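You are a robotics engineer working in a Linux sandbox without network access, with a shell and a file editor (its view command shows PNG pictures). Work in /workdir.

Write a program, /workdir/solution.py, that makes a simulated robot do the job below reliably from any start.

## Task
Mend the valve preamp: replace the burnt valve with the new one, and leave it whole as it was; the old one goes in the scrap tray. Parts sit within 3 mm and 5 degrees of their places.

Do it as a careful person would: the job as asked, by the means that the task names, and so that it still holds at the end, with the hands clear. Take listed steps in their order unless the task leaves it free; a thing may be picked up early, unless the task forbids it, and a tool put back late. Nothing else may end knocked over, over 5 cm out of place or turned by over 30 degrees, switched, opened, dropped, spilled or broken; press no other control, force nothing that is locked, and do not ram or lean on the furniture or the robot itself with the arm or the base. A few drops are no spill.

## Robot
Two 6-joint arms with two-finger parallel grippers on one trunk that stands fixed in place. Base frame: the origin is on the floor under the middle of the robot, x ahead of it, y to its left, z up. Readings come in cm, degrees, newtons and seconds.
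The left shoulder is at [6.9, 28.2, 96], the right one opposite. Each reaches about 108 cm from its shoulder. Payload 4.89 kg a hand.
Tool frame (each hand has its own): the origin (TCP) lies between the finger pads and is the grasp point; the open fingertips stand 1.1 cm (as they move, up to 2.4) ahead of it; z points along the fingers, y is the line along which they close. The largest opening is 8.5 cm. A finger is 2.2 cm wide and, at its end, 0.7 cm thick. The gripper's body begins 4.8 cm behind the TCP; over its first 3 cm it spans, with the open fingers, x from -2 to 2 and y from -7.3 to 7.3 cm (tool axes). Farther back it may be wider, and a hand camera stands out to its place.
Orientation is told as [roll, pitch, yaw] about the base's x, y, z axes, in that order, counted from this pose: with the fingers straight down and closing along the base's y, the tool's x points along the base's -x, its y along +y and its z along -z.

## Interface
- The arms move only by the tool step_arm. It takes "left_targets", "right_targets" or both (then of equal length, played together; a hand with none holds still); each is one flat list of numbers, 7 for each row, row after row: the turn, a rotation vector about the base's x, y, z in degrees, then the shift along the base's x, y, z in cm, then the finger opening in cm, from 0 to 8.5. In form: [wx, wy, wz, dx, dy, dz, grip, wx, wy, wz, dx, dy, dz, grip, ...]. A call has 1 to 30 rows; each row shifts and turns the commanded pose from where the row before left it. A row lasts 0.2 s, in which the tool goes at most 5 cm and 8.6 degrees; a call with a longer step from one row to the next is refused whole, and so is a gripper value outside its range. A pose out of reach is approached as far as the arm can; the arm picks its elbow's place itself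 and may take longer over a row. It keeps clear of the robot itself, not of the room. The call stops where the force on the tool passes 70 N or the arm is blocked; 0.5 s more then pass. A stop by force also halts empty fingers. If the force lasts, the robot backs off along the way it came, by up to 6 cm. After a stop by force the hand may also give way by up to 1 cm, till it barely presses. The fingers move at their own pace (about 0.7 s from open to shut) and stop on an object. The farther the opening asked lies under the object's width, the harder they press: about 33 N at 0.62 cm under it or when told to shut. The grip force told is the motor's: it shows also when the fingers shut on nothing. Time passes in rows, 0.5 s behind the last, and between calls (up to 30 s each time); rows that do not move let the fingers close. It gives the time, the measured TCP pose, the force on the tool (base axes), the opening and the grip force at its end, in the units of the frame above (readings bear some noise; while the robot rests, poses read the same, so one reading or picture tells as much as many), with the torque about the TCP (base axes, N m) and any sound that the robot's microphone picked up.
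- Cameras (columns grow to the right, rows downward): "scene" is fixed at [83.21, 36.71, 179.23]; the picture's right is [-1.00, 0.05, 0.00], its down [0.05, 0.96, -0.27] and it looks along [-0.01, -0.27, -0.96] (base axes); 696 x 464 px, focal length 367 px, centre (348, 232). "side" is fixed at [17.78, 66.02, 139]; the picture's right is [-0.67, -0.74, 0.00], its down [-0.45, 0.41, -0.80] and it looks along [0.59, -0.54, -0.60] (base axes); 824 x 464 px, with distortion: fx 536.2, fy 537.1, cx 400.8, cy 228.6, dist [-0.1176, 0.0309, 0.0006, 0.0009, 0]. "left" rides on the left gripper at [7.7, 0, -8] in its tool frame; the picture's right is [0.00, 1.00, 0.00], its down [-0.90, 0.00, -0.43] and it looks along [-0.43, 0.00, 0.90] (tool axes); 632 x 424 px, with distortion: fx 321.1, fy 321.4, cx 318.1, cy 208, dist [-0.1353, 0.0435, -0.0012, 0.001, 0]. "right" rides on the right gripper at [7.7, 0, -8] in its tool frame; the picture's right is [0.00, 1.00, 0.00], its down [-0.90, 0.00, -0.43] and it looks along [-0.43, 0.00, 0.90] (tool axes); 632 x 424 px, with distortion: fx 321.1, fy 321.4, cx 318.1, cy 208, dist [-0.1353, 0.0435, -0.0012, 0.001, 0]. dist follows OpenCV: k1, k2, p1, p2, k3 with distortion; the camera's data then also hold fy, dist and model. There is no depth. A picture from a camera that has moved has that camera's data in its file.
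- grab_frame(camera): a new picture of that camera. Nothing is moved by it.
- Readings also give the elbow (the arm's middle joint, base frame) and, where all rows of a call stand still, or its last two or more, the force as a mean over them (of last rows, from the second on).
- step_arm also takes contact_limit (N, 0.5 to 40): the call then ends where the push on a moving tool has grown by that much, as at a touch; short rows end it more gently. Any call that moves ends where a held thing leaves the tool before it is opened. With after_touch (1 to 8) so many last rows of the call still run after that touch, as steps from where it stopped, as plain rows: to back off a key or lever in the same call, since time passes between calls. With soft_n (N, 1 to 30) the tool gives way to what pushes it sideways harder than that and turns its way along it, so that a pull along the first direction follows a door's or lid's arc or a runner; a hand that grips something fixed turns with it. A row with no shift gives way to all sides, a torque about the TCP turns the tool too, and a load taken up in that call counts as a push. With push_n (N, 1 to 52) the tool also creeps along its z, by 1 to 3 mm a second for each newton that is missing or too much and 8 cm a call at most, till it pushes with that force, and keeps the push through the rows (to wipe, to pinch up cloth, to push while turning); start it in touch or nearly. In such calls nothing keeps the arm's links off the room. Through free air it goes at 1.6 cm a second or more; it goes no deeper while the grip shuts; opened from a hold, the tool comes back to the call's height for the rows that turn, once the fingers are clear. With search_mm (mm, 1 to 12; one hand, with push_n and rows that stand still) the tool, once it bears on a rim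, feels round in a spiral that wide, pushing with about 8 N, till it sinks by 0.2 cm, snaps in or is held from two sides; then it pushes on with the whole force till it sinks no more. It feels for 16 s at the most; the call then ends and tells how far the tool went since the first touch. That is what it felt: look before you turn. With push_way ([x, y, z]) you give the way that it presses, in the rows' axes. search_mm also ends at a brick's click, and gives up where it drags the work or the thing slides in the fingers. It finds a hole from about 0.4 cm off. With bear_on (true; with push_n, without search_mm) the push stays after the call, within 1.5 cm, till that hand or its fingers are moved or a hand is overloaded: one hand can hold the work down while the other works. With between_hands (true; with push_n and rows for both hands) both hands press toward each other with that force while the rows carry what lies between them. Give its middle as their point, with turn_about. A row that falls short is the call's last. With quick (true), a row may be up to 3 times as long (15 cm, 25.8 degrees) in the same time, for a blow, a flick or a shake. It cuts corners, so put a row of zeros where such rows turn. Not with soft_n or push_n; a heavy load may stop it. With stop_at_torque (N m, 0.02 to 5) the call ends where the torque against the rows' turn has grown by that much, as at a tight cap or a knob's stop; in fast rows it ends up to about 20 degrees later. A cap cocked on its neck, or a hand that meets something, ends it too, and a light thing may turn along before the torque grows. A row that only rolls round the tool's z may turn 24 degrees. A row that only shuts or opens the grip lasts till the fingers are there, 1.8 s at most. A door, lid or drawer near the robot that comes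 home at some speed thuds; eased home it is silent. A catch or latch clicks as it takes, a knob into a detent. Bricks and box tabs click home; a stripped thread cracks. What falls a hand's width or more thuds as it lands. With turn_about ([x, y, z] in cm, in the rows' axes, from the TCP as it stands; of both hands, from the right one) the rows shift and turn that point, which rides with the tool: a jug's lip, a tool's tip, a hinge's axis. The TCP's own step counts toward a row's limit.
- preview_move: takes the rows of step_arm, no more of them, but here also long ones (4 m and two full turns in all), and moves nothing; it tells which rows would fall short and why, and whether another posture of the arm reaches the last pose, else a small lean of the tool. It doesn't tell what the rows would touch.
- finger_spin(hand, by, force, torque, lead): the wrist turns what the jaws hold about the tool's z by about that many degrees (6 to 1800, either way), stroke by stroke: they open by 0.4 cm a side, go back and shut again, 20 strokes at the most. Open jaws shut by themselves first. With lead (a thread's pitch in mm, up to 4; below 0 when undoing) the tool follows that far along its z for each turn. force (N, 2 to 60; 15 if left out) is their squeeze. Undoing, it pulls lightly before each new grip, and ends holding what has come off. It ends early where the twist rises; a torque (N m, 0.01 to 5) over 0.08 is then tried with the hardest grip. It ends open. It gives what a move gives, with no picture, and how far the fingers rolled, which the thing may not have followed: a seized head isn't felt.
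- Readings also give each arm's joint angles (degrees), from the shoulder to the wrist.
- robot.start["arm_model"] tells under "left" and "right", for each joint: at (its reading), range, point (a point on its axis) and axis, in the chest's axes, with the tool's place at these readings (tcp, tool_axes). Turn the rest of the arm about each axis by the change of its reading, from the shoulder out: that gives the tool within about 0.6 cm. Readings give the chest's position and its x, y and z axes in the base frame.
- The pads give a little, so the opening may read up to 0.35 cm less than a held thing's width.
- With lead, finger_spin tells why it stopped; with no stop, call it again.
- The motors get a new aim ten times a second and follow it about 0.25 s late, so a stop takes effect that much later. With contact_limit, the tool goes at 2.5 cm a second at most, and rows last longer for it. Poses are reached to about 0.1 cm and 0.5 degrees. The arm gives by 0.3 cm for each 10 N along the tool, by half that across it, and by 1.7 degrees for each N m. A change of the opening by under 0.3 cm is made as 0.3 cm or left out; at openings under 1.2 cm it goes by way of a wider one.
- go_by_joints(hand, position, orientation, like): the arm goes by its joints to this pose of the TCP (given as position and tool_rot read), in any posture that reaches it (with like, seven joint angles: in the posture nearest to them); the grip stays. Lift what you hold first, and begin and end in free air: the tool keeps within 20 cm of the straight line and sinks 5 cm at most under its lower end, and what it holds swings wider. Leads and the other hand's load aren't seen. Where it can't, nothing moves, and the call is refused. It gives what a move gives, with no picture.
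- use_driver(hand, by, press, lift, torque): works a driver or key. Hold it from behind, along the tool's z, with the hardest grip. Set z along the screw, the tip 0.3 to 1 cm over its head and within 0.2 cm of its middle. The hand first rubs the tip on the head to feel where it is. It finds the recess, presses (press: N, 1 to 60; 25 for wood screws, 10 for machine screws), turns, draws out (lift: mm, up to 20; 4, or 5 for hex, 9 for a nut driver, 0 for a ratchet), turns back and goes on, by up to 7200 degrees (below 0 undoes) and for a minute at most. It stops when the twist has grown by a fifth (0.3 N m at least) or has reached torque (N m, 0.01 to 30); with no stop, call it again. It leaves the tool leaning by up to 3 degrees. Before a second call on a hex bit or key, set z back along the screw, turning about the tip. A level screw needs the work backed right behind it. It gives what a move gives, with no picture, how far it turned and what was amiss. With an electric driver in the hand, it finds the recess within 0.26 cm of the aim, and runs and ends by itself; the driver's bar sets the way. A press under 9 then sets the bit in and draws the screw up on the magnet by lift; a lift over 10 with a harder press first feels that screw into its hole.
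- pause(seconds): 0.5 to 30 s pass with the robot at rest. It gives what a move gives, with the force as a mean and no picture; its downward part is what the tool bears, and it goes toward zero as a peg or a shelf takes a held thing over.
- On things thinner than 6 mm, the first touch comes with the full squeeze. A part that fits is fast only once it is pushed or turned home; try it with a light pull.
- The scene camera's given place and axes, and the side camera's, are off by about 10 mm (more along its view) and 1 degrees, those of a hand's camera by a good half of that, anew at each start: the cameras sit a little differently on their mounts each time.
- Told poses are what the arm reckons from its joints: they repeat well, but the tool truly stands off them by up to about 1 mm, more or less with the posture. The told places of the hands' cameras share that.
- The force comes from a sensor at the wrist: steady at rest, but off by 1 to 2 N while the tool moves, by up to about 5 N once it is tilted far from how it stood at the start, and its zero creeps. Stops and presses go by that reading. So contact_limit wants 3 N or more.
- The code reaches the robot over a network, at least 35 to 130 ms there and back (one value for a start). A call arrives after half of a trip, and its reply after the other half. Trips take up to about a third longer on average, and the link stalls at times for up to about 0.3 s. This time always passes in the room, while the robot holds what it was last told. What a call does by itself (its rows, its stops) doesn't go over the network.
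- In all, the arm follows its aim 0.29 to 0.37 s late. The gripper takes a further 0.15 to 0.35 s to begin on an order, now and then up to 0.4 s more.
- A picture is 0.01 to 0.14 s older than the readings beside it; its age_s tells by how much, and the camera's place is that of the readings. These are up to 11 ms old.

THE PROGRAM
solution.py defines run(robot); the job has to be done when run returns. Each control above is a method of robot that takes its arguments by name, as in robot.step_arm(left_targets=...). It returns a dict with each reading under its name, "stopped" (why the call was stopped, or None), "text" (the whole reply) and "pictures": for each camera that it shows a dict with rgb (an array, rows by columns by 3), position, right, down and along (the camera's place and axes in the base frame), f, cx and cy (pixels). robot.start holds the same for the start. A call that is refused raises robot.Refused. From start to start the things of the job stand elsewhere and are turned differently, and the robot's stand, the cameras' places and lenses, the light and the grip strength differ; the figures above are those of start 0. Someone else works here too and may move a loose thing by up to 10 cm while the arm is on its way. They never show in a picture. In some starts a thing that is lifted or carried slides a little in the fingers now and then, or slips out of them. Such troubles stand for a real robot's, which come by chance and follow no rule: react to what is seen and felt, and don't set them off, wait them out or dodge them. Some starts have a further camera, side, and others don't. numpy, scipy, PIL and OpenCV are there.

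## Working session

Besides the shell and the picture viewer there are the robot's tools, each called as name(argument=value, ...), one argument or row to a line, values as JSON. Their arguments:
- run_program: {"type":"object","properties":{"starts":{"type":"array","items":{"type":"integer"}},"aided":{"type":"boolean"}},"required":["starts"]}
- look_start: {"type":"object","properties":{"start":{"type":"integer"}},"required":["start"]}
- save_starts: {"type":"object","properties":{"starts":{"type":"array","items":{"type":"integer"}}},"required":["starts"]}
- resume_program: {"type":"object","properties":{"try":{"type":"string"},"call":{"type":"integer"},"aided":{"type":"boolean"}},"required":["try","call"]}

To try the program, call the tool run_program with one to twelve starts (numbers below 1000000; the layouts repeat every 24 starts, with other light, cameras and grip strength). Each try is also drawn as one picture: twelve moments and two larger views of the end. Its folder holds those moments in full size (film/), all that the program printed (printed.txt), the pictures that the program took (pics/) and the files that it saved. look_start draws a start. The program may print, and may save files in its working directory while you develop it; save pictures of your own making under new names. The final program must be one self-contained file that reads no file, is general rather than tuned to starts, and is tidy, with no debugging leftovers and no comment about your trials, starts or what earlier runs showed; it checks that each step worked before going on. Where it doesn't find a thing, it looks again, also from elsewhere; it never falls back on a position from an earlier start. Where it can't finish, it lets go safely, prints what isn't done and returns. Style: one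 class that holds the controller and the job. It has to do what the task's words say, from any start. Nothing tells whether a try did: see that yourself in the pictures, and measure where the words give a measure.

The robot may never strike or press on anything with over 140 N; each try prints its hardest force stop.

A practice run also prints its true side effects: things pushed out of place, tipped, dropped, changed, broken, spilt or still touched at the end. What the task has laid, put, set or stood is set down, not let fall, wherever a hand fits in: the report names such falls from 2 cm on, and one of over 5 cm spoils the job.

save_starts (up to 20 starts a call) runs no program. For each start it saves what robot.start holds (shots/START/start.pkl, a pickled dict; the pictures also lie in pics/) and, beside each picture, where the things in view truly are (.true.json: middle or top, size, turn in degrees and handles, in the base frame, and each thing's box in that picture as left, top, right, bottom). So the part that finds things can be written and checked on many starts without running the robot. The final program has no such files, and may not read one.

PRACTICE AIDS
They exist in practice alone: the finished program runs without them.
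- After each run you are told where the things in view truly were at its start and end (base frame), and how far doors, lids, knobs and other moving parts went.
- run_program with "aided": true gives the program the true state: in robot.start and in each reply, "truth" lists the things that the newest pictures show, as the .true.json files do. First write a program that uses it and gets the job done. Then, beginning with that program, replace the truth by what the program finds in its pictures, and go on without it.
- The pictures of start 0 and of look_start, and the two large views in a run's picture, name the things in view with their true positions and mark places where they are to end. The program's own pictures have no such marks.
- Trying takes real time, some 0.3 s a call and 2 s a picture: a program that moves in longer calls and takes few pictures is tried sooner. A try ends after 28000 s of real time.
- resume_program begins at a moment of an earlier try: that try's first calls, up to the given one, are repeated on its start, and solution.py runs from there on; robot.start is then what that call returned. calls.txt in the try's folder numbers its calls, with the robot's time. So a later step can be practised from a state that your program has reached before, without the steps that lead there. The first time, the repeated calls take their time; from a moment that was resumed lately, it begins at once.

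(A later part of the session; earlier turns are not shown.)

run_program(
  starts=[133,134,135,137,138,139,140,141,142,143],
  aided=true,
)

```text
start 133: the program ran to its end; ended at 567 s after 247 calls; force stops 0; side effects: none; picture: runs/037_start133/film.png
truly, at the start (base frame, cm): clear valve middle [77.0, 23.8, 79.0], turned -90.0 degrees; new valve middle [70.1, 10.1, 72.0], turned -19.0 degrees; valve shield middle [77.0, 23.8, 79.1], turned -90.0 degrees; valve shield middle [77.0, 19.0, 79.1], turned -90.0 degrees; valve shield middle [77.0, 14.2, 79.1], turned -90.0 degrees; valve cage middle [77.0, 19.0, 79.7], turned -90.0 degrees; scrap tray top [72.0, -2.5, 71.4], turned -90.0 degrees; scrap tray middle [72.0, -2.5, 72.3], turned -90.0 degrees; leaflet middle [81.7, 51.9, 80.4], turned -90.0 degrees; valve holder middle [83.5, -0.5, 71.7], turned -90.0 degrees
truly, at the end (base frame, cm): clear valve middle [77.0, 23.8, 79.0], turned -90.0 degrees; clear valve middle [77.0, 19.0, 79.0], turned -90.0 degrees; new valve middle [77.0, 14.2, 79.0], turned -100.0 degrees; valve shield middle [77.0, 23.8, 79.1], turned -90.0 degrees; valve shield middle [77.0, 19.0, 79.1], turned -90.0 degrees; valve shield middle [77.0, 14.2, 79.1], turned -90.0 degrees; valve cage middle [77.0, 19.0, 79.7], turned -90.0 degrees; burnt valve middle [71.9, -2.7, 72.4], turned -15.0 degrees; scrap tray top [72.0, -2.5, 71.4], turned -90.0 degrees; leaflet middle [81.7, 51.9, 80.4], turned -90.0 degrees
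truly, parts that move: test button slides from 0 (shut) to 2 (open) mm: -0 at the start, -0 to -0 on the way, -0 at the end; ctrl key slides from 0 (shut) to 2 (open) mm: -0 at the start, -0 to -0 on the way, -0 at the end; low c piano key turns from 0 (shut) to 4 (open) degrees: -0 at the start, -0 to -0 on the way, -0 at the end; fn key slides from 0 (shut) to 2 (open) mm: -0 at the start, -0 to -0 on the way, -0 at the end; shift key slides from 0 (shut) to 2 (open) mm: -0 at the start, -0 to -0 on the way, -0 at the end; low d piano key turns from 0 (shut) to 4 (open) degrees: -0 at the start, -0 to -0 on the way, -0 at the end; caps key slides from 0 (shut) to 2 (open) mm: -0 at the start, -0 to -0 on the way, -0 at the end; low c sharp piano key turns from 0 (shut) to 4 (open) degrees: -0 at the start, -0 to -0 on the way, -0 at the end
The preamp is mended.

start 134: the program ran to its end; ended at 529 s after 246 calls; force stops 0; side effects: none; picture: runs/037_start134/film.png
truly, at the start (base frame, cm): clear valve middle [82.0, 13.8, 79.0], turned -90.0 degrees; clear valve middle [82.0, 9.0, 79.0], turned -90.0 degrees; new valve middle [91.7, -16.7, 72.1], turned -123.0 degrees; valve shield middle [82.0, 13.8, 79.1], turned -90.0 degrees; valve shield middle [82.0, 9.0, 79.1], turned -90.0 degrees; valve shield middle [82.0, 4.2, 79.1], turned -90.0 degrees; valve cage middle [82.0, 9.0, 79.7], turned -90.0 degrees; burnt valve middle [82.0, 4.2, 79.0], turned -90.0 degrees; scrap tray top [77.0, -12.5, 71.4], turned -90.0 degrees; scrap tray middle [77.0, -12.5, 72.3], turned -90.0 degrees; valve holder middle [88.2, -10.8, 71.7], turned -97.0 degrees; leaflet middle [81.0, 43.2, 80.4], turned -68.0 degrees
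truly, at the end (base frame, cm): clear valve middle [82.0, 13.8, 79.0], turned -90.0 degrees; clear valve middle [82.0, 9.0, 79.0], turned -90.0 degrees; new valve middle [82.0, 4.2, 79.0], turned -67.0 degrees; valve shield middle [82.0, 13.8, 79.1], turned -90.0 degrees; valve shield middle [82.0, 9.0, 79.1], turned -90.0 degrees; valve shield middle [82.0, 4.2, 79.1], turned -90.0 degrees; valve cage middle [82.0, 9.0, 79.7], turned -90.0 degrees; burnt valve middle [76.9, -12.5, 72.4], turned -14.0 degrees; scrap tray top [77.0, -12.5, 71.4], turned -90.0 degrees; leaflet middle [81.0, 43.2, 80.4], turned -68.0 degrees
truly, parts that move: test button slides from 0 (shut) to 2 (open) mm: -0 at the start, -0 to -0 on the way, -0 at the end; ctrl key slides from 0 (shut) to 2 (open) mm: -0 at the start, -0 to -0 on the way, -0 at the end; shift key slides from 0 (shut) to 2 (open) mm: -0 at the start, -0 to -0 on the way, -0 at the end; fn key slides from 0 (shut) to 2 (open) mm: -0 at the start, -0 to -0 on the way, -0 at the end; caps key slides from 0 (shut) to 2 (open) mm: -0 at the start, -0 to -0 on the way, -0 at the end; low c piano key turns from 0 (shut) to 4 (open) degrees: -0 at the start, -0 to -0 on the way, -0 at the end; alt key slides from 0 (shut) to 2 (open) mm: -0 at the start, -0 to -0 on the way, -0 at the end
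The preamp is mended.

start 135: the program ran to its end; ended at 544 s after 248 calls; force stops 0; side effects: none; picture: runs/037_start135/film.png
truly, at the start (base frame, cm): clear valve middle [82.0, 13.8, 79.0], turned -90.0 degrees; clear valve middle [82.0, 9.0, 79.0], turned -90.0 degrees; new valve middle [74.6, 11.2, 72.0], turned 34.0 degrees; valve shield middle [82.0, 13.8, 79.1], turned -90.0 degrees; valve shield middle [82.0, 9.0, 79.1], turned -90.0 degrees; valve shield middle [82.0, 4.2, 79.1], turned -90.0 degrees; valve cage middle [82.0, 9.0, 79.7], turned -90.0 degrees; burnt valve middle [82.0, 4.2, 79.0], turned -90.0 degrees; scrap tray top [77.0, -12.5, 71.4], turned -90.0 degrees; scrap tray middle [77.0, -12.5, 72.3], turned -90.0 degrees
truly, at the end (base frame, cm): clear valve middle [82.0, 13.8, 79.0], turned -90.0 degrees; clear valve middle [82.0, 9.0, 79.0], turned -90.0 degrees; new valve middle [82.0, 4.2, 79.0], turned 178.0 degrees; valve shield middle [82.0, 13.8, 79.1], turned -90.0 degrees; valve shield middle [82.0, 9.0, 79.1], turned -90.0 degrees; valve shield middle [82.0, 4.2, 79.1], turned -90.0 degrees; valve cage middle [82.0, 9.0, 79.7], turned -90.0 degrees; burnt valve middle [77.1, -12.4, 72.4], turned -15.0 degrees; scrap tray top [77.0, -12.5, 71.4], turned -90.0 degrees; leaflet middle [81.7, 42.0, 80.4], turned -70.0 degrees
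truly, parts that move: test button slides from 0 (shut) to 2 (open) mm: -0 at the start, -0 to -0 on the way, -0 at the end; ctrl key slides from 0 (shut) to 2 (open) mm: -0 at the start, -0 to -0 on the way, -0 at the end; low c piano key turns from 0 (shut) to 4 (open) degrees: -0 at the start, -0 to -0 on the way, -0 at the end
The preamp is mended.

start 137: the program ran to its end; ended at 509 s after 228 calls; force stops 0; side effects: none; picture: runs/037_start137/film.png
truly, at the start (base frame, cm): clear valve middle [82.0, 13.8, 79.0], turned -90.0 degrees; clear valve middle [82.0, 9.0, 79.0], turned -90.0 degrees; new valve middle [73.6, 8.1, 72.0], turned -96.0 degrees; valve shield middle [82.0, 13.8, 79.1], turned -90.0 degrees; valve shield middle [82.0, 9.0, 79.1], turned -90.0 degrees; valve shield middle [82.0, 4.2, 79.1], turned -90.0 degrees; valve cage middle [82.0, 9.0, 79.7], turned -90.0 degrees; burnt valve middle [82.0, 4.2, 79.0], turned -90.0 degrees; scrap tray top [77.0, -12.5, 71.4], turned -90.0 degrees; scrap tray middle [77.0, -12.5, 72.3], turned -90.0 degrees; valve holder middle [88.5, -10.5, 71.7], turned -90.0 degrees; leaflet middle [80.8, 44.0, 80.4], turned -70.0 degrees; felt cleaning block middle [101.0, -20.0, 72.6], turned -78.0 degrees
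truly, at the end (base frame, cm): clear valve middle [82.0, 13.8, 79.0], turned -90.0 degrees; clear valve middle [82.0, 9.0, 79.0], turned -90.0 degrees; new valve middle [82.0, 4.2, 79.0], turned -151.0 degrees; valve shield middle [82.0, 13.8, 79.1], turned -90.0 degrees; valve shield middle [82.0, 9.0, 79.1], turned -90.0 degrees; valve shield middle [82.0, 4.2, 79.1], turned -90.0 degrees; valve cage middle [82.0, 9.0, 79.7], turned -90.0 degrees; burnt valve middle [77.0, -12.6, 72.4], turned -15.0 degrees; scrap tray top [77.0, -12.5, 71.4], turned -90.0 degrees; leaflet middle [80.8, 44.0, 80.4], turned -70.0 degrees
truly, parts that move: test button slides from 0 (shut) to 2 (open) mm: -0 at the start, -0 to -0 on the way, -0 at the end; low c piano key turns from 0 (shut) to 4 (open) degrees: -0 at the start, -0 to -0 on the way, -0 at the end; shift key slides from 0 (shut) to 2 (open) mm: -0 at the start, -0 to -0 on the way, -0 at the end; fn key slides from 0 (shut) to 2 (open) mm: -0 at the start, -0 to -0 on the way, -0 at the end; ctrl key slides from 0 (shut) to 2 (open) mm: -0 at the start, -0 to -0 on the way, -0 at the end
The preamp is mended.

start 138: the program ran to its end; ended at 473 s after 224 calls; force stops 0; side effects: none; picture: runs/037_start138/film.png
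truly, at the start (base frame, cm): clear valve middle [82.0, 23.8, 79.0], turned -90.0 degrees; clear valve middle [82.0, 19.0, 79.0], turned -90.0 degrees; new valve middle [75.3, 6.8, 72.0], turned -138.0 degrees; valve shield middle [82.0, 23.8, 79.1], turned -90.0 degrees; valve shield middle [82.0, 19.0, 79.1], turned -90.0 degrees; valve shield middle [82.0, 14.2, 79.1], turned -90.0 degrees; valve cage middle [82.0, 19.0, 79.7], turned -90.0 degrees; burnt valve middle [82.0, 14.2, 79.0], turned -90.0 degrees; scrap tray top [78.5, -0.9, 71.4], turned 0.0 degrees; leaflet middle [81.8, 51.6, 80.4], turned -68.0 degrees
truly, at the end (base frame, cm): clear valve middle [82.0, 23.8, 79.0], turned -90.0 degrees; clear valve middle [82.0, 19.0, 79.0], turned -90.0 degrees; new valve middle [82.0, 14.2, 79.0], turned -145.0 degrees; valve shield middle [82.0, 23.8, 79.1], turned -90.0 degrees; valve shield middle [82.0, 19.0, 79.1], turned -90.0 degrees; valve shield middle [82.0, 14.2, 79.1], turned -90.0 degrees; valve cage middle [82.0, 19.0, 79.7], turned -90.0 degrees; burnt valve middle [78.9, -0.9, 72.4], turned 105.0 degrees; scrap tray top [78.5, -0.9, 71.4], turned 0.0 degrees; leaflet middle [81.8, 51.6, 80.4], turned -68.0 degrees
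truly, parts that move: test button slides from 0 (shut) to 2 (open) mm: -0 at the start, -0 to -0 on the way, -0 at the end
The preamp is mended.

start 139: the program ran to its end; ended at 513 s after 246 calls; force stops 0; side effects: none; picture: runs/037_start139/film.png
truly, at the start (base frame, cm): new valve middle [96.0, -13.2, 72.0], turned 87.0 degrees; valve shield middle [87.0, 18.8, 79.1], turned -90.0 degrees; valve shield middle [87.0, 14.0, 79.1], turned -90.0 degrees; valve shield middle [87.0, 9.2, 79.1], turned -90.0 degrees; valve cage middle [87.0, 14.0, 79.7], turned -90.0 degrees; scrap tray top [82.0, -7.5, 71.4], turned -90.0 degrees; scrap tray middle [82.0, -7.5, 72.3], turned -90.0 degrees
truly, at the end (base frame, cm): clear valve middle [87.0, 18.8, 79.0], turned -90.0 degrees; clear valve middle [87.0, 14.0, 79.0], turned -90.0 degrees; new valve middle [87.0, 9.2, 79.0], turned -159.0 degrees; valve shield middle [87.0, 18.8, 79.1], turned -90.0 degrees; valve shield middle [87.0, 14.0, 79.1], turned -90.0 degrees; valve shield middle [87.0, 9.2, 79.1], turned -93.0 degrees; valve cage middle [87.0, 14.0, 79.7], turned -90.0 degrees; burnt valve middle [81.9, -7.6, 72.4], turned -150.0 degrees; scrap tray top [82.0, -7.5, 71.4], turned -90.0 degrees
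truly, parts that move: test button slides from 0 (shut) to 2 (open) mm: -0 at the start, -0 to -0 on the way, -0 at the end; ctrl key slides from 0 (shut) to 2 (open) mm: -0 at the start, -0 to -0 on the way, -0 at the end; low c piano key turns from 0 (shut) to 4 (open) degrees: -0 at the start, -0 to -0 on the way, -0 at the end; low d piano key turns from 0 (shut) to 4 (open) degrees: -0 at the start, -0 to -0 on the way, -0 at the end; fn key slides from 0 (shut) to 2 (open) mm: -0 at the start, -0 to -0 on the way, -0 at the end
The preamp is mended.

start 140: the program ran to its end; ended at 531 s after 245 calls; force stops 0; side effects: none; picture: runs/037_start140/film.png
truly, at the start (base frame, cm): new valve middle [86.9, -18.5, 72.0], turned -28.0 degrees; valve shield middle [77.0, 8.8, 79.1], turned -90.0 degrees; valve shield middle [77.0, 4.0, 79.1], turned -90.0 degrees; valve shield middle [77.0, -0.8, 79.1], turned -90.0 degrees; valve cage middle [77.0, 4.0, 79.7], turned -90.0 degrees; burnt valve middle [77.0, -0.8, 79.0], turned -90.0 degrees; scrap tray top [72.0, -17.5, 71.4], turned -90.0 degrees; scrap tray middle [72.0, -17.5, 72.3], turned -90.0 degrees; valve holder middle [85.2, -13.2, 71.7], turned -105.0 degrees; leaflet middle [77.0, 39.5, 80.4], turned -70.0 degrees; valve preamp middle [80.0, 4.0, 75.9], turned -90.0 degrees; felt cleaning block middle [96.0, -25.0, 72.6], turned -78.0 degrees
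truly, at the end (base frame, cm): clear valve middle [77.0, 8.8, 79.0], turned -90.0 degrees; clear valve middle [77.0, 4.0, 79.0], turned -90.0 degrees; new valve middle [77.0, -0.8, 79.0], turned -101.0 degrees; valve shield middle [77.0, 8.8, 79.1], turned -90.0 degrees; valve shield middle [77.0, 4.0, 79.1], turned -90.0 degrees; valve shield middle [77.0, -0.8, 79.1], turned -91.0 degrees; valve cage middle [77.0, 4.0, 79.7], turned -90.0 degrees; burnt valve middle [72.0, -17.5, 72.4], turned -15.0 degrees; scrap tray top [72.0, -17.5, 71.4], turned -90.0 degrees; leaflet middle [77.0, 39.5, 80.4], turned -70.0 degrees
truly, parts that move: test button slides from 0 (shut) to 2 (open) mm: -0 at the start, -0 to -0 on the way, -0 at the end; ctrl key slides from 0 (shut) to 2 (open) mm: -0 at the start, -0 to -0 on the way, -0 at the end; low c piano key turns from 0 (shut) to 4 (open) degrees: -0 at the start, -0 to -0 on the way, -0 at the end
The preamp is mended.

start 141: the program ran to its end; ended at 556 s after 247 calls; force stops 0; side effects: none; picture: runs/037_start141/film.png
truly, at the start (base frame, cm): clear valve middle [78.3, 11.9, 79.0], turned -135.0 degrees; clear valve middle [75.0, 8.5, 79.0], turned -135.0 degrees; new valve middle [71.9, -8.6, 72.0], turned -34.0 degrees; valve shield middle [78.3, 11.9, 79.1], turned -135.0 degrees; valve shield middle [75.0, 8.5, 79.1], turned -135.0 degrees; valve shield middle [71.6, 5.1, 79.1], turned -135.0 degrees; valve cage middle [75.0, 8.5, 79.7], turned -135.0 degrees; burnt valve middle [71.6, 5.1, 79.0], turned -135.0 degrees; scrap tray top [57.7, -2.3, 71.4], turned -25.0 degrees; felt cleaning block middle [67.9, -25.4, 72.6], turned -123.0 degrees; test button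 middle [79.0, -17.5, 74.6], slid to -0.0 (shut 0.0, open 0.2); valve holder middle [65.8, -9.9, 71.7], turned -135.0 degrees; cord tester middle [80.3, -18.7, 72.6], turned -135.0 degrees; scrap tray middle [57.7, -2.3, 72.3], turned -25.0 degrees
truly, at the end (base frame, cm): clear valve middle [78.3, 11.9, 79.0], turned -135.0 degrees; clear valve middle [75.0, 8.5, 79.0], turned -135.0 degrees; new valve middle [71.6, 5.1, 79.0], turned 142.0 degrees; valve shield middle [78.3, 11.9, 79.1], turned -135.0 degrees; valve shield middle [75.0, 8.5, 79.1], turned -135.0 degrees; valve shield middle [71.6, 5.1, 79.1], turned -134.0 degrees; valve cage middle [75.0, 8.5, 79.7], turned -135.0 degrees; burnt valve middle [57.5, -3.1, 72.5], turned -100.0 degrees; scrap tray top [57.7, -2.3, 71.4], turned -25.0 degrees; low c sharp piano key middle [47.2, -51.5, 73.9], turned to -0.0 degrees (shut 0.0, open 4.0); caps key middle [60.9, -49.9, 72.1], slid to -0.0 (shut 0.0, open 0.2); shift key middle [58.9, -49.1, 72.0], slid to -0.0 (shut 0.0, open 0.2); letter a key middle [59.3, -52.1, 72.1], slid to -0.0 (shut 0.0, open 0.2); tab key middle [62.7, -50.9, 72.2], slid to -0.0 (shut 0.0, open 0.2); letter q key middle [61.2, -52.9, 72.2], slid to -0.0 (shut 0.0, open 0.2); letter y key middle [57.1, -51.7, 72.0], slid to -0.0 (shut 0.0, open 0.2)
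truly, parts that move: test button slides from 0 (shut) to 2 (open) mm: -0 at the start, -0 to -0 on the way, -0 at the end; low c sharp piano key turns from 0 (shut) to 4 (open) degrees: -0 at the start, -0 to -0 on the way, -0 at the end; caps key slides from 0 (shut) to 2 (open) mm: -0 at the start, -0 to -0 on the way, -0 at the end; shift key slides from 0 (shut) to 2 (open) mm: -0 at the start, -0 to -0 on the way, -0 at the end; letter a key slides from 0 (shut) to 2 (open) mm: -0 at the start, -0 to -0 on the way, -0 at the end; tab key slides from 0 (shut) to 2 (open) mm: -0 at the start, -0 to -0 on the way, -0 at the end; letter q key slides from 0 (shut) to 2 (open) mm: -0 at the start, -0 to -0 on the way, -0 at the end; letter y key slides from 0 (shut) to 2 (open) mm: -0 at the start, -0 to -0 on the way, -0 at the end
The preamp is mended.

start 142: the program ran to its end; ended at 524 s after 245 calls; force stops 0; side effects: none; picture: runs/037_start142/film.png
truly, at the start (base frame, cm): new valve middle [86.1, -7.7, 72.0], turned 178.0 degrees; valve shield middle [82.0, 18.8, 79.1], turned -90.0 degrees; valve shield middle [82.0, 14.0, 79.1], turned -90.0 degrees; valve shield middle [82.0, 9.2, 79.1], turned -90.0 degrees; valve cage middle [82.0, 14.0, 79.7], turned -90.0 degrees; scrap tray top [77.0, -7.5, 71.4], turned -90.0 degrees; leaflet middle [81.3, 48.6, 80.4], turned -70.0 degrees
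truly, at the end (base frame, cm): clear valve middle [82.0, 18.8, 79.0], turned -90.0 degrees; clear valve middle [82.0, 14.0, 79.0], turned -90.0 degrees; new valve middle [82.0, 9.2, 79.0], turned -162.0 degrees; valve shield middle [82.0, 18.8, 79.1], turned -90.0 degrees; valve shield middle [82.0, 14.0, 79.1], turned -90.0 degrees; valve shield middle [82.0, 9.2, 79.1], turned -92.0 degrees; valve cage middle [82.0, 14.0, 79.7], turned -90.0 degrees; burnt valve middle [77.0, -7.4, 72.4], turned -15.0 degrees; scrap tray top [77.0, -7.5, 71.4], turned -90.0 degrees; leaflet middle [81.3, 48.6, 80.4], turned -70.0 degrees
truly, parts that move: test button slides from 0 (shut) to 2 (open) mm: -0 at the start, -0 to -0 on the way, -0 at the end; ctrl key slides from 0 (shut) to 2 (open) mm: -0 at the start, -0 to -0 on the way, -0 at the end; low c piano key turns from 0 (shut) to 4 (open) degrees: -0 at the start, -0 to -0 on the way, -0 at the end; fn key slides from 0 (shut) to 2 (open) mm: -0 at the start, -0 to -0 on the way, -0 at the end; shift key slides from 0 (shut) to 2 (open) mm: -0 at the start, -0 to -0 on the way, -0 at the end
The preamp is mended.

start 143: the program ran to its end; ended at 574 s after 264 calls; force stops 0; side effects: none; picture: runs/037_start143/film.png
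truly, at the start (base frame, cm): clear valve middle [82.0, 13.8, 79.0], turned -90.0 degrees; clear valve middle [82.0, 9.0, 79.0], turned -90.0 degrees; new valve middle [97.1, 1.4, 72.0], turned 6.0 degrees; valve shield middle [82.0, 13.8, 79.1], turned -90.0 degrees; valve shield middle [82.0, 9.0, 79.1], turned -90.0 degrees; valve shield middle [82.0, 4.2, 79.1], turned -90.0 degrees; valve cage middle [82.0, 9.0, 79.7], turned -90.0 degrees; burnt valve middle [82.0, 4.2, 79.0], turned -90.0 degrees; scrap tray top [77.0, -12.5, 71.4], turned -90.0 degrees; leaflet middle [83.0, 44.8, 80.4], turned -74.0 degrees; scrap tray middle [77.0, -12.5, 72.3], turned -90.0 degrees
truly, at the end (base frame, cm): clear valve middle [82.0, 13.8, 79.0], turned -90.0 degrees; clear valve middle [82.0, 9.0, 79.0], turned -90.0 degrees; new valve middle [82.0, 4.2, 79.0], turned -138.0 degrees; valve shield middle [82.0, 13.8, 79.1], turned -90.0 degrees; valve shield middle [82.0, 9.0, 79.1], turned -90.0 degrees; valve shield middle [82.0, 4.2, 79.1], turned -94.0 degrees; valve cage middle [82.0, 9.0, 79.7], turned -90.0 degrees; burnt valve middle [77.0, -12.5, 72.4], turned -15.0 degrees; scrap tray top [77.0, -12.5, 71.4], turned -90.0 degrees; leaflet middle [83.0, 44.8, 80.4], turned -74.0 degrees
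truly, parts that move: test button slides from 0 (shut) to 2 (open) mm: -0 at the start, -0 to -0 on the way, -0 at the end; ctrl key slides from 0 (shut) to 2 (open) mm: -0 at the start, -0 to -0 on the way, -0 at the end; low c piano key turns from 0 (shut) to 4 (open) degrees: -0 at the start, -0 to -0 on the way, -0 at the end; fn key slides from 0 (shut) to 2 (open) mm: -0 at the start, -0 to -0 on the way, -0 at the end; low d piano key turns from 0 (shut) to 4 (open) degrees: -0 at the start, -0 to -0 on the way, -0 at the end; low c sharp piano key turns from 0 (shut) to 4 (open) degrees: -0 at the start, -0 to -0 on the way, -0 at the end
cage: it slipped out of the fingers
The preamp is mended.
```

```bash
cd /workdir && ls && cp -r src src_ok7 && cat src/*.py > solution.py && wc -l solution.py && awk 'length>120' solution.py | wc -l && python3 -m py_compile solution.py && echo ok
```

```text
base.py
dev.py
dev1.py
e1.py
e2.py
e3.py
e4.py
e5.py
e6.py
ed.py
ex.py
final_ok6.py
mapv.py
mont.py
off.py
pics
py
runs
shots
show.py
sm.py
sm2.py
solution.py
src
src_ok1
src_ok2
src_ok3
src_ok4
src_ok5
src_ok6
start0
t
tab.py
v
vm.py
1610 solution.py
0
ok
```

```bash
cd /workdir && sed -n 1,420p solution.py
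```

```text
"""Mend the valve preamp: take off cage and shield, swap the burnt valve, put both back.

Lengths are in cm, angles in degrees, poses are 4 x 4 matrices in the base frame.
A part's own frame has its origin in the middle of its foot and its z toward its top.
"""
from contextlib import suppress
from itertools import compress, product
from types import SimpleNamespace

import cv2
import numpy as np
from scipy import ndimage
from scipy.optimize import least_squares
from scipy.spatial.transform import Rotation

HANDS = ("left", "right")
X, Y, Z = np.eye(3)
TOOL_DOWN = np.diag([-1.0, 1.0, -1.0])
OPEN = 8.5
JOINT_STEP = np.array([2.2, 2.2, 4, 7, 7, 7.5])     # about one row's worth of each joint
TRUNK_ROOM = 24.0           # how far the wrist keeps from the robot's own middle
HOVER = 6.0                 # how far over a grasp the hand stops to look
PUT_HOVER = 4.0             # the same over a place on the desk or in the tray
TRIES = 8
HARDEST_PUSH = 36.0
CLEARLY_BETTER = 0.09       # by how much an outline at an unlikely pose has to outscore a likely one

USUAL_DESK_HEIGHT = 71.0    # only a first guess: the height is measured
MAP_REACH, MAP_STEP = 63.0, 0.3
MAP_LEVELS = np.array([0.3, 0.7, 1.1, 1.5, 2, 2.6, 3.3, 4.2, 5.3, 6.6, 8, 10, 12, 14, 16, 18, 21])
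TALLEST = MAP_LEVELS[-1]    # what has not been seen counts as this high

# The preamp's frame lies on the desk under its middle; x runs from its front to its back.
DECK = np.array([13.9, 21.9, 4.8])
SOCKETS = np.array([[-3.0, y, DECK[2]] for y in (-4.8, 0.0, 4.8)])
SOCKET_RADIUS, SOCKET_HEIGHT = 1.15, 0.9
SOCKET_DEPTH = 0.55         # how far the pins drop in before they have to be pushed
VALVE_SEAT = 0.2            # height of a seated valve's pin tips over the deck
CAGE = np.array([5.2, 17.4, 7.8])
CAGE_BARS = np.arange(-7.8, 6.7, 1.2)
SHIELD = np.array([2.9, 2.9, 6.6])
SHIELD_BORE = 0.81
VALVE = np.array([2.1, 2.1, 6.0])
TRAY = np.array([9.0, 11.0, 2.6])
TRAY_FLOOR = 0.4


def unit(v):
    v = np.asarray(v, float)
    return v / np.maximum(np.linalg.norm(v, axis=-1, keepdims=True), 1e-9)


def turn(axis, degrees):
    """Rotation matrices about an axis."""
    return Rotation.from_rotvec(unit(axis) * np.radians(degrees)[..., None]).as_matrix()


def frame(position=(0, 0, 0), axes=np.eye(3)):
    position, axes = np.asarray(position, float), np.asarray(axes, float)
    pose = np.zeros(np.broadcast_shapes(position.shape[:-1], axes.shape[:-2]) + (4, 4))
    pose[..., :3, :3], pose[..., :3, 3], pose[..., 3, 3] = axes, position, 1
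    return pose


def carry(pose, points):
    """Points of a frame (or of several frames), told in the frame around it."""
    return np.asarray(points, float) @ np.swapaxes(pose[..., :3, :3], -1, -2) + (
        pose[..., None, :3, 3] if pose.ndim > 2 else pose[:3, 3])


CAMERA = frame((7.71, 0, -8.07), turn(Y, -25.5) @ turn(Z, 90))    # a hand's camera in its tool frame


def shifted(pose, shift):
    return frame(shift) @ pose


def nudged(pose, change):
    """The pose after a small shift and turn in its own axes."""
    return pose @ frame(change[:3], Rotation.from_rotvec(change[3:], degrees=True).as_matrix())


def heading(v):
    return np.degrees(np.arctan2(v[..., 1], v[..., 0]))


def is_lying(pose):
    return abs(pose[2, 2]) < 0.7


def outline_at(thing, pose, eye):
    """The outline that a thing shows at a pose: of a tipped cage, only the faces that look toward the eye."""
    outline = thing.lying_outline if is_lying(pose) else thing.outline
    if thing.round or not is_lying(pose):
        return outline
    toward = outline[:, 6:9] @ pose[:3, :3].T @ unit(eye[:3, 3] - carry(pose, thing.size[2] / 2 * Z))
    return outline[toward >= min(0.3, toward.max())]


def angle_between(a, b):
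    return np.degrees(np.arccos(np.clip(np.sum(unit(a) * unit(b), axis=-1), -1, 1)))


def box(pose, size, middle=None):
    """A box that stands on the pose's origin, unless its middle is given."""
    middle = (0, 0, size[2] / 2) if middle is None else middle
    return SimpleNamespace(pose=pose @ frame(middle), half=np.array(size) / 2, round=False)


def cylinder(pose, radius, length):
    return SimpleNamespace(pose=pose @ frame((0, 0, length / 2)),
                           half=np.array([radius, radius, length / 2]), round=True)


def distance_to(solid, points):
    """Signed distance of points from a box or cylinder."""
    x, y, z = np.moveaxis(np.abs((points - solid.pose[:3, 3]) @ solid.pose[:3, :3]), -1, 0)
    if solid.round:
        gaps = np.hypot(x, y) - solid.half[0], z - solid.half[2]
    else:
        gaps = x - solid.half[0], y - solid.half[1], z - solid.half[2]
    return np.sqrt(sum(np.maximum(g, 0) ** 2 for g in gaps)) + np.minimum(np.maximum.reduce(gaps), 0)


def hides(solid, points, eye, margin=-0.2):
    """Whether a solid, taken as a box with a margin, stands between points and an eye."""
    start, end = ((at - solid.pose[:3, 3]) @ solid.pose[:3, :3] for at in (points, eye))
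    near, far = ((side * (solid.half + margin) - start) / (end - start + 1e-9) for side in (-1, 1))
    return np.maximum(np.minimum(near, far).max(axis=-1), 0) < np.maximum(near, far).min(axis=-1)


def facing(poses, point):
    """Poses of a round thing, spun about its axis till x looks toward a point."""
    axis = poses[..., :3, 2]
    side = unit(np.cross(axis, point - poses[..., :3, 3]))
    return frame(poses[..., :3, 3], np.stack([np.cross(side, axis), side, axis], -1))


# An outline has a row for each of its points: place, direction, outward, and the radius by which
# a rounded edge bulges from that place.

def edge(a, b, outward=Z, rounding=0.0, step=0.4):
    a, b = np.asarray(a, float), np.asarray(b, float)
    count = max(2, int(np.linalg.norm(b - a) / step))
    return np.array([[*(a + (i + 0.5) / count * (b - a)), *unit(b - a), *outward, rounding] for i in range(count)])


def arc(middle, radius, count, span=360):
    """A level circle, or the part of it that faces +x."""
    spokes = turn(Z, ((np.arange(count) + 0.5) / count - 0.5) * span) @ X
    return np.hstack([middle + radius * spokes, np.cross(Z, spokes), spokes, np.zeros((count, 1))])


def rectangle(middle, size, rounding=0.0, step=0.4):
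    """The edges round the top of a box, without its corners."""
    half = np.array([size[0] / 2 - rounding, size[1] / 2 - rounding, 0])
    corners = [middle + half * (x, y, 0) - rounding * Z for x, y in ((1, 1), (-1, 1), (-1, -1), (1, -1))]
    return np.vstack([edge(a + 0.08 * (b - a), b - 0.08 * (b - a), unit(np.cross(b - a, Z)) + Z, rounding, step)
                      for a, b in zip(corners, corners[1:] + corners[:1])])


def flanks(low, high, radius, step):
    """The two sides of a cylinder that is seen from +x."""
    return np.vstack([edge(low * Z, high * Z, side * Y, radius, step) for side in (-1, 1)])


def dome(height, radius):
    spokes = turn(X, np.linspace(-100, 100, 11)) @ Z
    return np.hstack([np.tile(height * Z, (11, 1)), np.cross(X, spokes), spokes, np.full((11, 1), radius)])


def clear_valve_outline():
    """Pins, two mica discs with the plate between them, and the silvered dome."""
    return np.vstack([flanks(0.15, 1.3, 0.58, 0.28), arc(1.78 * Z, 0.88, 9, 190), flanks(2.2, 3.3, 0.62, 0.36),
                      arc(3.85 * Z, 0.88, 9, 190), arc(4.41 * Z, 0.97, 7, 150), dome(4.79, 1.02)])


def burnt_valve_outline():
    """Pins, and glass too dark to see through."""
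    pins = [edge((0.4, y, 0.1), (0.4, y, 0.6), step=0.18) for y in (-0.59, -0.09, 0.09, 0.59)]
    return np.vstack(pins + [arc(0.76 * Z, 0.92, 7, 170), flanks(0.9, 4.4, 0.96, 0.45), arc(4.37 * Z, 0.96, 5, 140),
                             dome(4.75, 0.98)])


def shield_outline():
    top, radius = SHIELD[2] * Z, SHIELD[0] / 2
    return np.vstack([arc(top, radius, 18), arc(top, SHIELD_BORE, 16), flanks(0.3, 6.3, radius, 0.9),
                      arc(0 * Z, radius, 8, 170)])


def lying_shield_outline():
    """Seen from its side, the ring at its top would match any straight edge, so little of it is used."""
    top, radius = SHIELD[2] * Z, SHIELD[0] / 2
    return np.vstack([arc(top, radius, 7, 150), arc(top, SHIELD_BORE, 6), flanks(0.2, 6.4, radius, 0.44),
                      arc(0 * Z, radius, 7, 150)])


def cage_outline():
    """The frame and bars of the top, and the upright corners."""
    x, y, top = CAGE * (0.5, 0.5, 1) - (0.01, 0.02, 0.07)
    bars = np.concatenate([CAGE_BARS - 0.15, CAGE_BARS + 0.15])
    return np.vstack([rectangle(top * Z, (2 * (x - inset), 2 * (y - inset)), step=0.9) for inset in (0, 0.26)]
                     + [edge((0.5 - x, at, top), (x - 0.5, at, top), step=1.3) for at in bars]
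                     + [edge((i * x, j * y, 0.5), (i * x, j * y, top - 0.5), step=1.3)
                        for i, j in product((-1, 1), repeat=2)])


def lying_cage_outline():
    """Each face with its own edges: top and sides with their rails and bars, and the end plates."""
    x, y, top = CAGE * (0.5, 0.5, 1) - (0.01, 0.02, 0.03)
    bars = np.concatenate([CAGE_BARS - 0.15, CAGE_BARS + 0.15, (-y, y)])
    edges = [edge((0.5 - x, at, top), (x - 0.5, at, top), Z, step=2) for at in bars]
    for side in (-1, 1):
        edges += [edge((side * x, at, 1.6), (side * x, at, 6.8), side * X, step=1.7) for at in bars]
        edges += [edge((side * x, -y, at), (side * x, y, at), side * X, step=0.9) for at in (0, 1.4, 7.0, top)]
        edges += [edge((side * at, -y, top), (side * at, y, top), Z, step=1.2) for at in (x, x - 0.26)]
        edges += [edge((-x, side * y, at), (x, side * y, at), side * Y, step=0.9) for at in (0, top)]
        edges += [edge((at, side * y, 0), (at, side * y, top), side * Y, step=0.9) for at in (-x, x)]
    return np.vstack(edges)


def tray_outline():
    return np.vstack([rectangle(TRAY[2] * Z, TRAY - inset, step=0.7) for inset in (0.1, 0.7)])


def preamp_outline(shielded):
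    """The edges that show sharply from all sides: deck, panel, shields, choke and capacitor."""
    return np.vstack([rectangle(DECK[2] * Z, DECK, 0.1), edge((-7, -10, 0.67), (-7, 10, 0.67), step=0.7),
                      rectangle((4.65, -2.04, 8.29), (3.15, 3.84)), arc((4.56, -7.81, 9.32), 1.28, 24)]
                     + [arc(socket + SHIELD[2] * Z, radius, 24)
                        for socket, radius in product(shielded, (1.47, SHIELD_BORE))])


def preamp_solids(pose, opened=None):
    """The chassis and what stays on it: all shields, but for that of an opened socket."""
    deck, bare, shielded = pose @ frame(DECK[2] * Z), (SOCKET_RADIUS, SOCKET_HEIGHT), (SHIELD[0] / 2, SHIELD[2])
    return ([box(pose, DECK), box(deck @ frame((4.5, 5.5, 0)), (3.7, 6.1, 5.0)),
             box(deck @ frame((4.65, -2.04, 0)), (3.2, 3.9, 3.5)), cylinder(deck @ frame((4.56, -7.81, 0)), 1.3, 4.55)]
            + [box(deck @ frame((-3, y, 0)), (4.5, 0.7, 1.3)) for y in (-7.9, 7.9)]
            + [cylinder(pose @ frame(at), *(bare if i == opened else shielded)) for i, at in enumerate(SOCKETS)])


class ValveJob:
    """The controller of both arms and the job that it does."""

    def __init__(self, robot):
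        self.robot = robot
        self.reply = robot.start
        self.arms = {hand: self.measure_arm(hand) for hand in HANDS}
        self.opening = {hand: OPEN for hand in HANDS}
        self.mount = {camera: np.zeros(6) for camera in HANDS + ("scene",)}
        self.hold = None
        self.heard = ""
        self.failed = []
        self.views = []
        self.search_way = X
        self.desk = USUAL_DESK_HEIGHT
        self.amp = None
        self.socket = None
        self.fixed = []
        self.map = None
        self.cage = self.make_part("cage", CAGE, cage_outline(), lift=8.2, loose=0.3, press=4.3)
        self.shield = self.make_part("shield", SHIELD, shield_outline(), lift=7.8, loose=0.25, press=1.6, match=0.48)
        self.burnt = self.make_part("burnt valve", VALVE, burnt_valve_outline(), lift=3.0, lies=True)
        self.new = self.make_part("new valve", VALVE, clear_valve_outline(), lift=2.5, loose=0.1, lies=True)
        self.tray = self.make_part("scrap tray", TRAY, tray_outline())
        self.cage.lying_outline, self.shield.lying_outline = lying_cage_outline(), lying_shield_outline()
        self.parts = self.cage, self.shield, self.burnt, self.new, self.tray

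    @staticmethod
    def make_part(name, size, outline, lift=0.0, loose=0.0, press=0.0, lies=False, match=0.33):
        """A loose thing.

        lift: how far over its seat it is clear of all; loose: how high it rests there before it is pushed home;
        press: the opening with which the fingertips push on its top; lies: whether it is laid down, not stood;
        match: the least score of its outline in close views.
        Its pose is None while it is in a hand or lost, and then last tells where it was."""
        return SimpleNamespace(name=name, size=size, outline=outline, lying_outline=outline, round=size[0] == size[1],
                               lift=lift, loose=loose, press=press, lies=lies, match=match,
                               pose=None, last=None, seat=None, seated=False, askew=False)

    # ------------------------------------------------------------------ kinematics

    def measure_arm(self, hand):
        """The link lengths and joint senses of one arm, from the robot's own model."""
        model = self.robot.start["arm_model"][hand]
        point, axis = np.array(model["point"]), np.array(model["axis"])
        across = axis[1]

        def in_plane(a, b):
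            return np.linalg.norm(np.cross(point[b] - point[a], across))

        return SimpleNamespace(
            base=point[0] + self.robot.start["chest position"], sense=np.sign(axis[0][2]),
            upper=in_plane(1, 3), fore=in_plane(3, 4), side=(point[5] - point[0]) @ across,
            wrist=np.linalg.norm(np.cross(point[6] - point[5], axis[6])),
            tool=np.linalg.norm(np.cross(model["tcp"] - point[5], axis[5])))

    def joints_for(self, hand, poses):
        """Joint angles for tool poses, and how many degrees each stays inside the easy range."""
        arm = self.arms[hand]
        tool_x, tool_z = poses[..., :3, 0], poses[..., :3, 2]
        wrist = poses[..., :3, 3] - arm.tool * tool_z - arm.base
        radius = np.maximum(np.hypot(wrist[..., 0], wrist[..., 1]), 20)
        swing = np.radians(heading(wrist)) - np.arcsin(arm.side / radius)
        out = np.stack([np.cos(swing), np.sin(swing), 0 * swing], -1)
        across = np.cross(Z, out)
        lean = np.arcsin(np.clip(np.sum(tool_z * across, -1), -1, 1))
        pitch = np.arctan2(-np.sum(tool_z * out, -1), -tool_z[..., 2])
        link = np.cos(pitch)[..., None] * out - np.sin(pitch)[..., None] * Z
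        end = wrist - arm.wrist * link
        far, high = np.sum(end * out, -1), end[..., 2]
        stretch = (far ** 2 + high ** 2 - arm.upper ** 2 - arm.fore ** 2) / (2 * arm.upper * arm.fore)
        elbow = np.arccos(np.clip(stretch, -1, 1))
        shoulder = np.arctan2(far, high) - np.arctan2(arm.fore * np.sin(elbow),
                                                      arm.upper + arm.fore * np.cos(elbow))
        spin = np.arctan2(np.sum(np.cross(-link, tool_x) * tool_z, -1), np.sum(-link * tool_x, -1))
        joints = np.degrees(np.stack([swing, shoulder, elbow, pitch, lean, spin], -1))
        bend = joints[..., 1] + joints[..., 2] - joints[..., 3]
        room = np.minimum.reduce([
            joints[..., 2] - 12, 150 - joints[..., 2], 100 - joints[..., 1], bend - 35, 225 - bend,
            72 - np.abs(joints[..., 4]), 171 - np.abs(joints[..., 5]),
            2 * (np.linalg.norm((end + arm.base)[..., :2], axis=-1) - TRUNK_ROOM)])
        return joints, room

    def arm_at(self, hand, joints):
        """The tool pose, and the points from elbow to wrist, for joint angles."""
        arm = self.arms[hand]
        swing, shoulder, elbow, pitch, lean, spin = np.moveaxis(np.radians(joints)[..., None], -2, 0)
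        out = np.cos(swing) * X + np.sin(swing) * Y
        across = np.cross(Z, out)

        def along(angle):
            return np.sin(angle) * out + np.cos(angle) * Z

        bend = arm.base + arm.upper * along(shoulder)
        end = bend + arm.fore * along(shoulder + elbow)
        link = along(pitch + np.pi / 2)
        wrist = end + arm.side * across + arm.wrist * link
        tool_z = np.sin(lean) * across - np.cos(lean) * along(pitch)
        tool_x = -np.cos(spin) * link - np.sin(spin) * np.cross(tool_z, link)
        pose = frame(wrist + arm.tool * tool_z, np.stack([tool_x, np.cross(tool_z, tool_x), tool_z], -1))
        return pose, np.stack([bend, end, end + arm.side * across, wrist], -2)

    def tool(self, hand):
        angles = Rotation.from_euler("xyz", self.reply[hand + "_tool_rot"], degrees=True)
        return frame(self.reply[hand + "_position"], angles.as_matrix() @ TOOL_DOWN)

    def force(self, hand):
        return np.array(self.reply[hand + "_wrist_force"], float)

    def width(self, hand):
        return self.reply[hand + "_width"]

    # ------------------------------------------------------------------ clearance

    @staticmethod
    def fingertip(opening):
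        """How far the fingertips stand ahead of the TCP: they swing on links."""
        return np.sqrt(5.749 ** 2 - (opening / 2 - 0.57) ** 2) - 3.33

    def hand_balls(self, opening):
        """Balls (x, y, z, radius) in the tool frame that fill the gripper and its camera."""
        tip, pad = self.fingertip(opening), opening / 2
        finger = [(x, pad + y, tip - 0.1 - back, 0.1) for x, y, back in
                  product((-1, 0, 1), (0.1, 0.6), (0, 0.9, 1.8, 2.7, 3.5))]
        finger += [(x, pad + 1.0, tip - back, 0.3) for x, back in product((-0.4, 0.4), (1.0, 2.0, 3.0))]
        finger += [(x, pad + 0.8, tip - 4.4, 0.8) for x in (-1.15, 0, 1.15)]
        for share, x in product((0, 0.33, 0.67, 1), (-0.8, 0.8)):
            knuckle = np.array([x, pad + 2.5, tip - 5.1, 0.8])
            finger.append(knuckle + share * (np.array([x, 6.2, tip - 10.0, 0.8]) - knuckle))
        body = [(0, y, z, 2.0) for y, z in ((-1, -6.8), (1, -6.8), (-2.6, -8.5), (2.6, -8.5))]
        body += [(0, 0, z, 4.1) for z in (-12.6, -16, -20)]
        body += [(8.2, y, -10, 2.2) for y in (-0.8, 0.8)] + [(5.5, 0, -11.8, 1.2)]
        body += [(-4.2, y, z, 1.6) for y, z in product((-0.7, 0.7), (-9.6, -11.3))]
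        return np.vstack([finger, np.array(finger) * (1, -1, 1, 1), body])

    def arm_balls(self, hand, poses, opening, load=()):
        """Middles and radii of the balls that fill arm, hand and load at each of the tool poses."""
        balls = np.vstack([self.hand_balls(opening), *load])
        chain = self.arm_at(hand, self.joints_for(hand, poses)[0])[1]
        links = [chain[:, i] + share * (chain[:, i + 1] - chain[:, i])
                 for i, shares in enumerate(((0, 0.3, 0.5, 0.7, 0.85), (-0.25, 0, 0.5), (-0.2, 0, 0.5, 1)))
                 for share in shares]
        return (np.concatenate([carry(poses, balls[:, :3]), np.stack(links, 1)], 1),
                np.concatenate([balls[:, 3], np.full(len(links), 5.2)]))

    @staticmethod
    def shape(part, pose=None):
        pose = part.pose if pose is None else pose
        return cylinder(pose, part.size[0] / 2, part.size[2]) if part.round else box(pose, part.size)

    def solids(self, without=()):
        """The shapes of the preamp and of the parts that stand or lie somewhere."""
        solids = list(self.fixed)
        for part in self.parts:
            if part.pose is None or any(part is other for other in without):
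                continue
            if part is self.tray:
                solids += [box(part.pose @ frame(side * (TRAY / 2 - 0.25) * axis), np.where(axis, 0.5, TRAY))
                           for side, axis in product((-1, 1), (X, Y))] + [box(part.pose, (*TRAY[:2], TRAY_FLOOR))]
            else:
                solids.append(self.shape(part))
        return solids

    def gaps(self, points, without=()):
        """Distance of points from the nearest thing that stands on the desk."""
        return np.minimum.reduce([self.clutter_distance(points)]
                                 + [distance_to(solid, points) for solid in self.solids(without)])

    def clearance(self, hand, poses, opening, without=(), load=()):
        """For each tool pose, the least gap between arm, hand or load and what is on the desk."""
        points, radii = self.arm_balls(hand, poses, opening, load)
        return np.minimum(self.gaps(points, without) - radii, 4 * (points[..., 2] - radii - self.desk)).min(axis=1)

    def between_arms(self, hand, poses):
        """For each tool pose, the gap to the other arm as it stands."""
        other = HANDS[hand == "left"]
        (ours, radii), (theirs, their_radii) = (self.arm_balls(name, at, OPEN)
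                                                for name, at in ((hand, poses), (other, self.tool(other)[None])))
```

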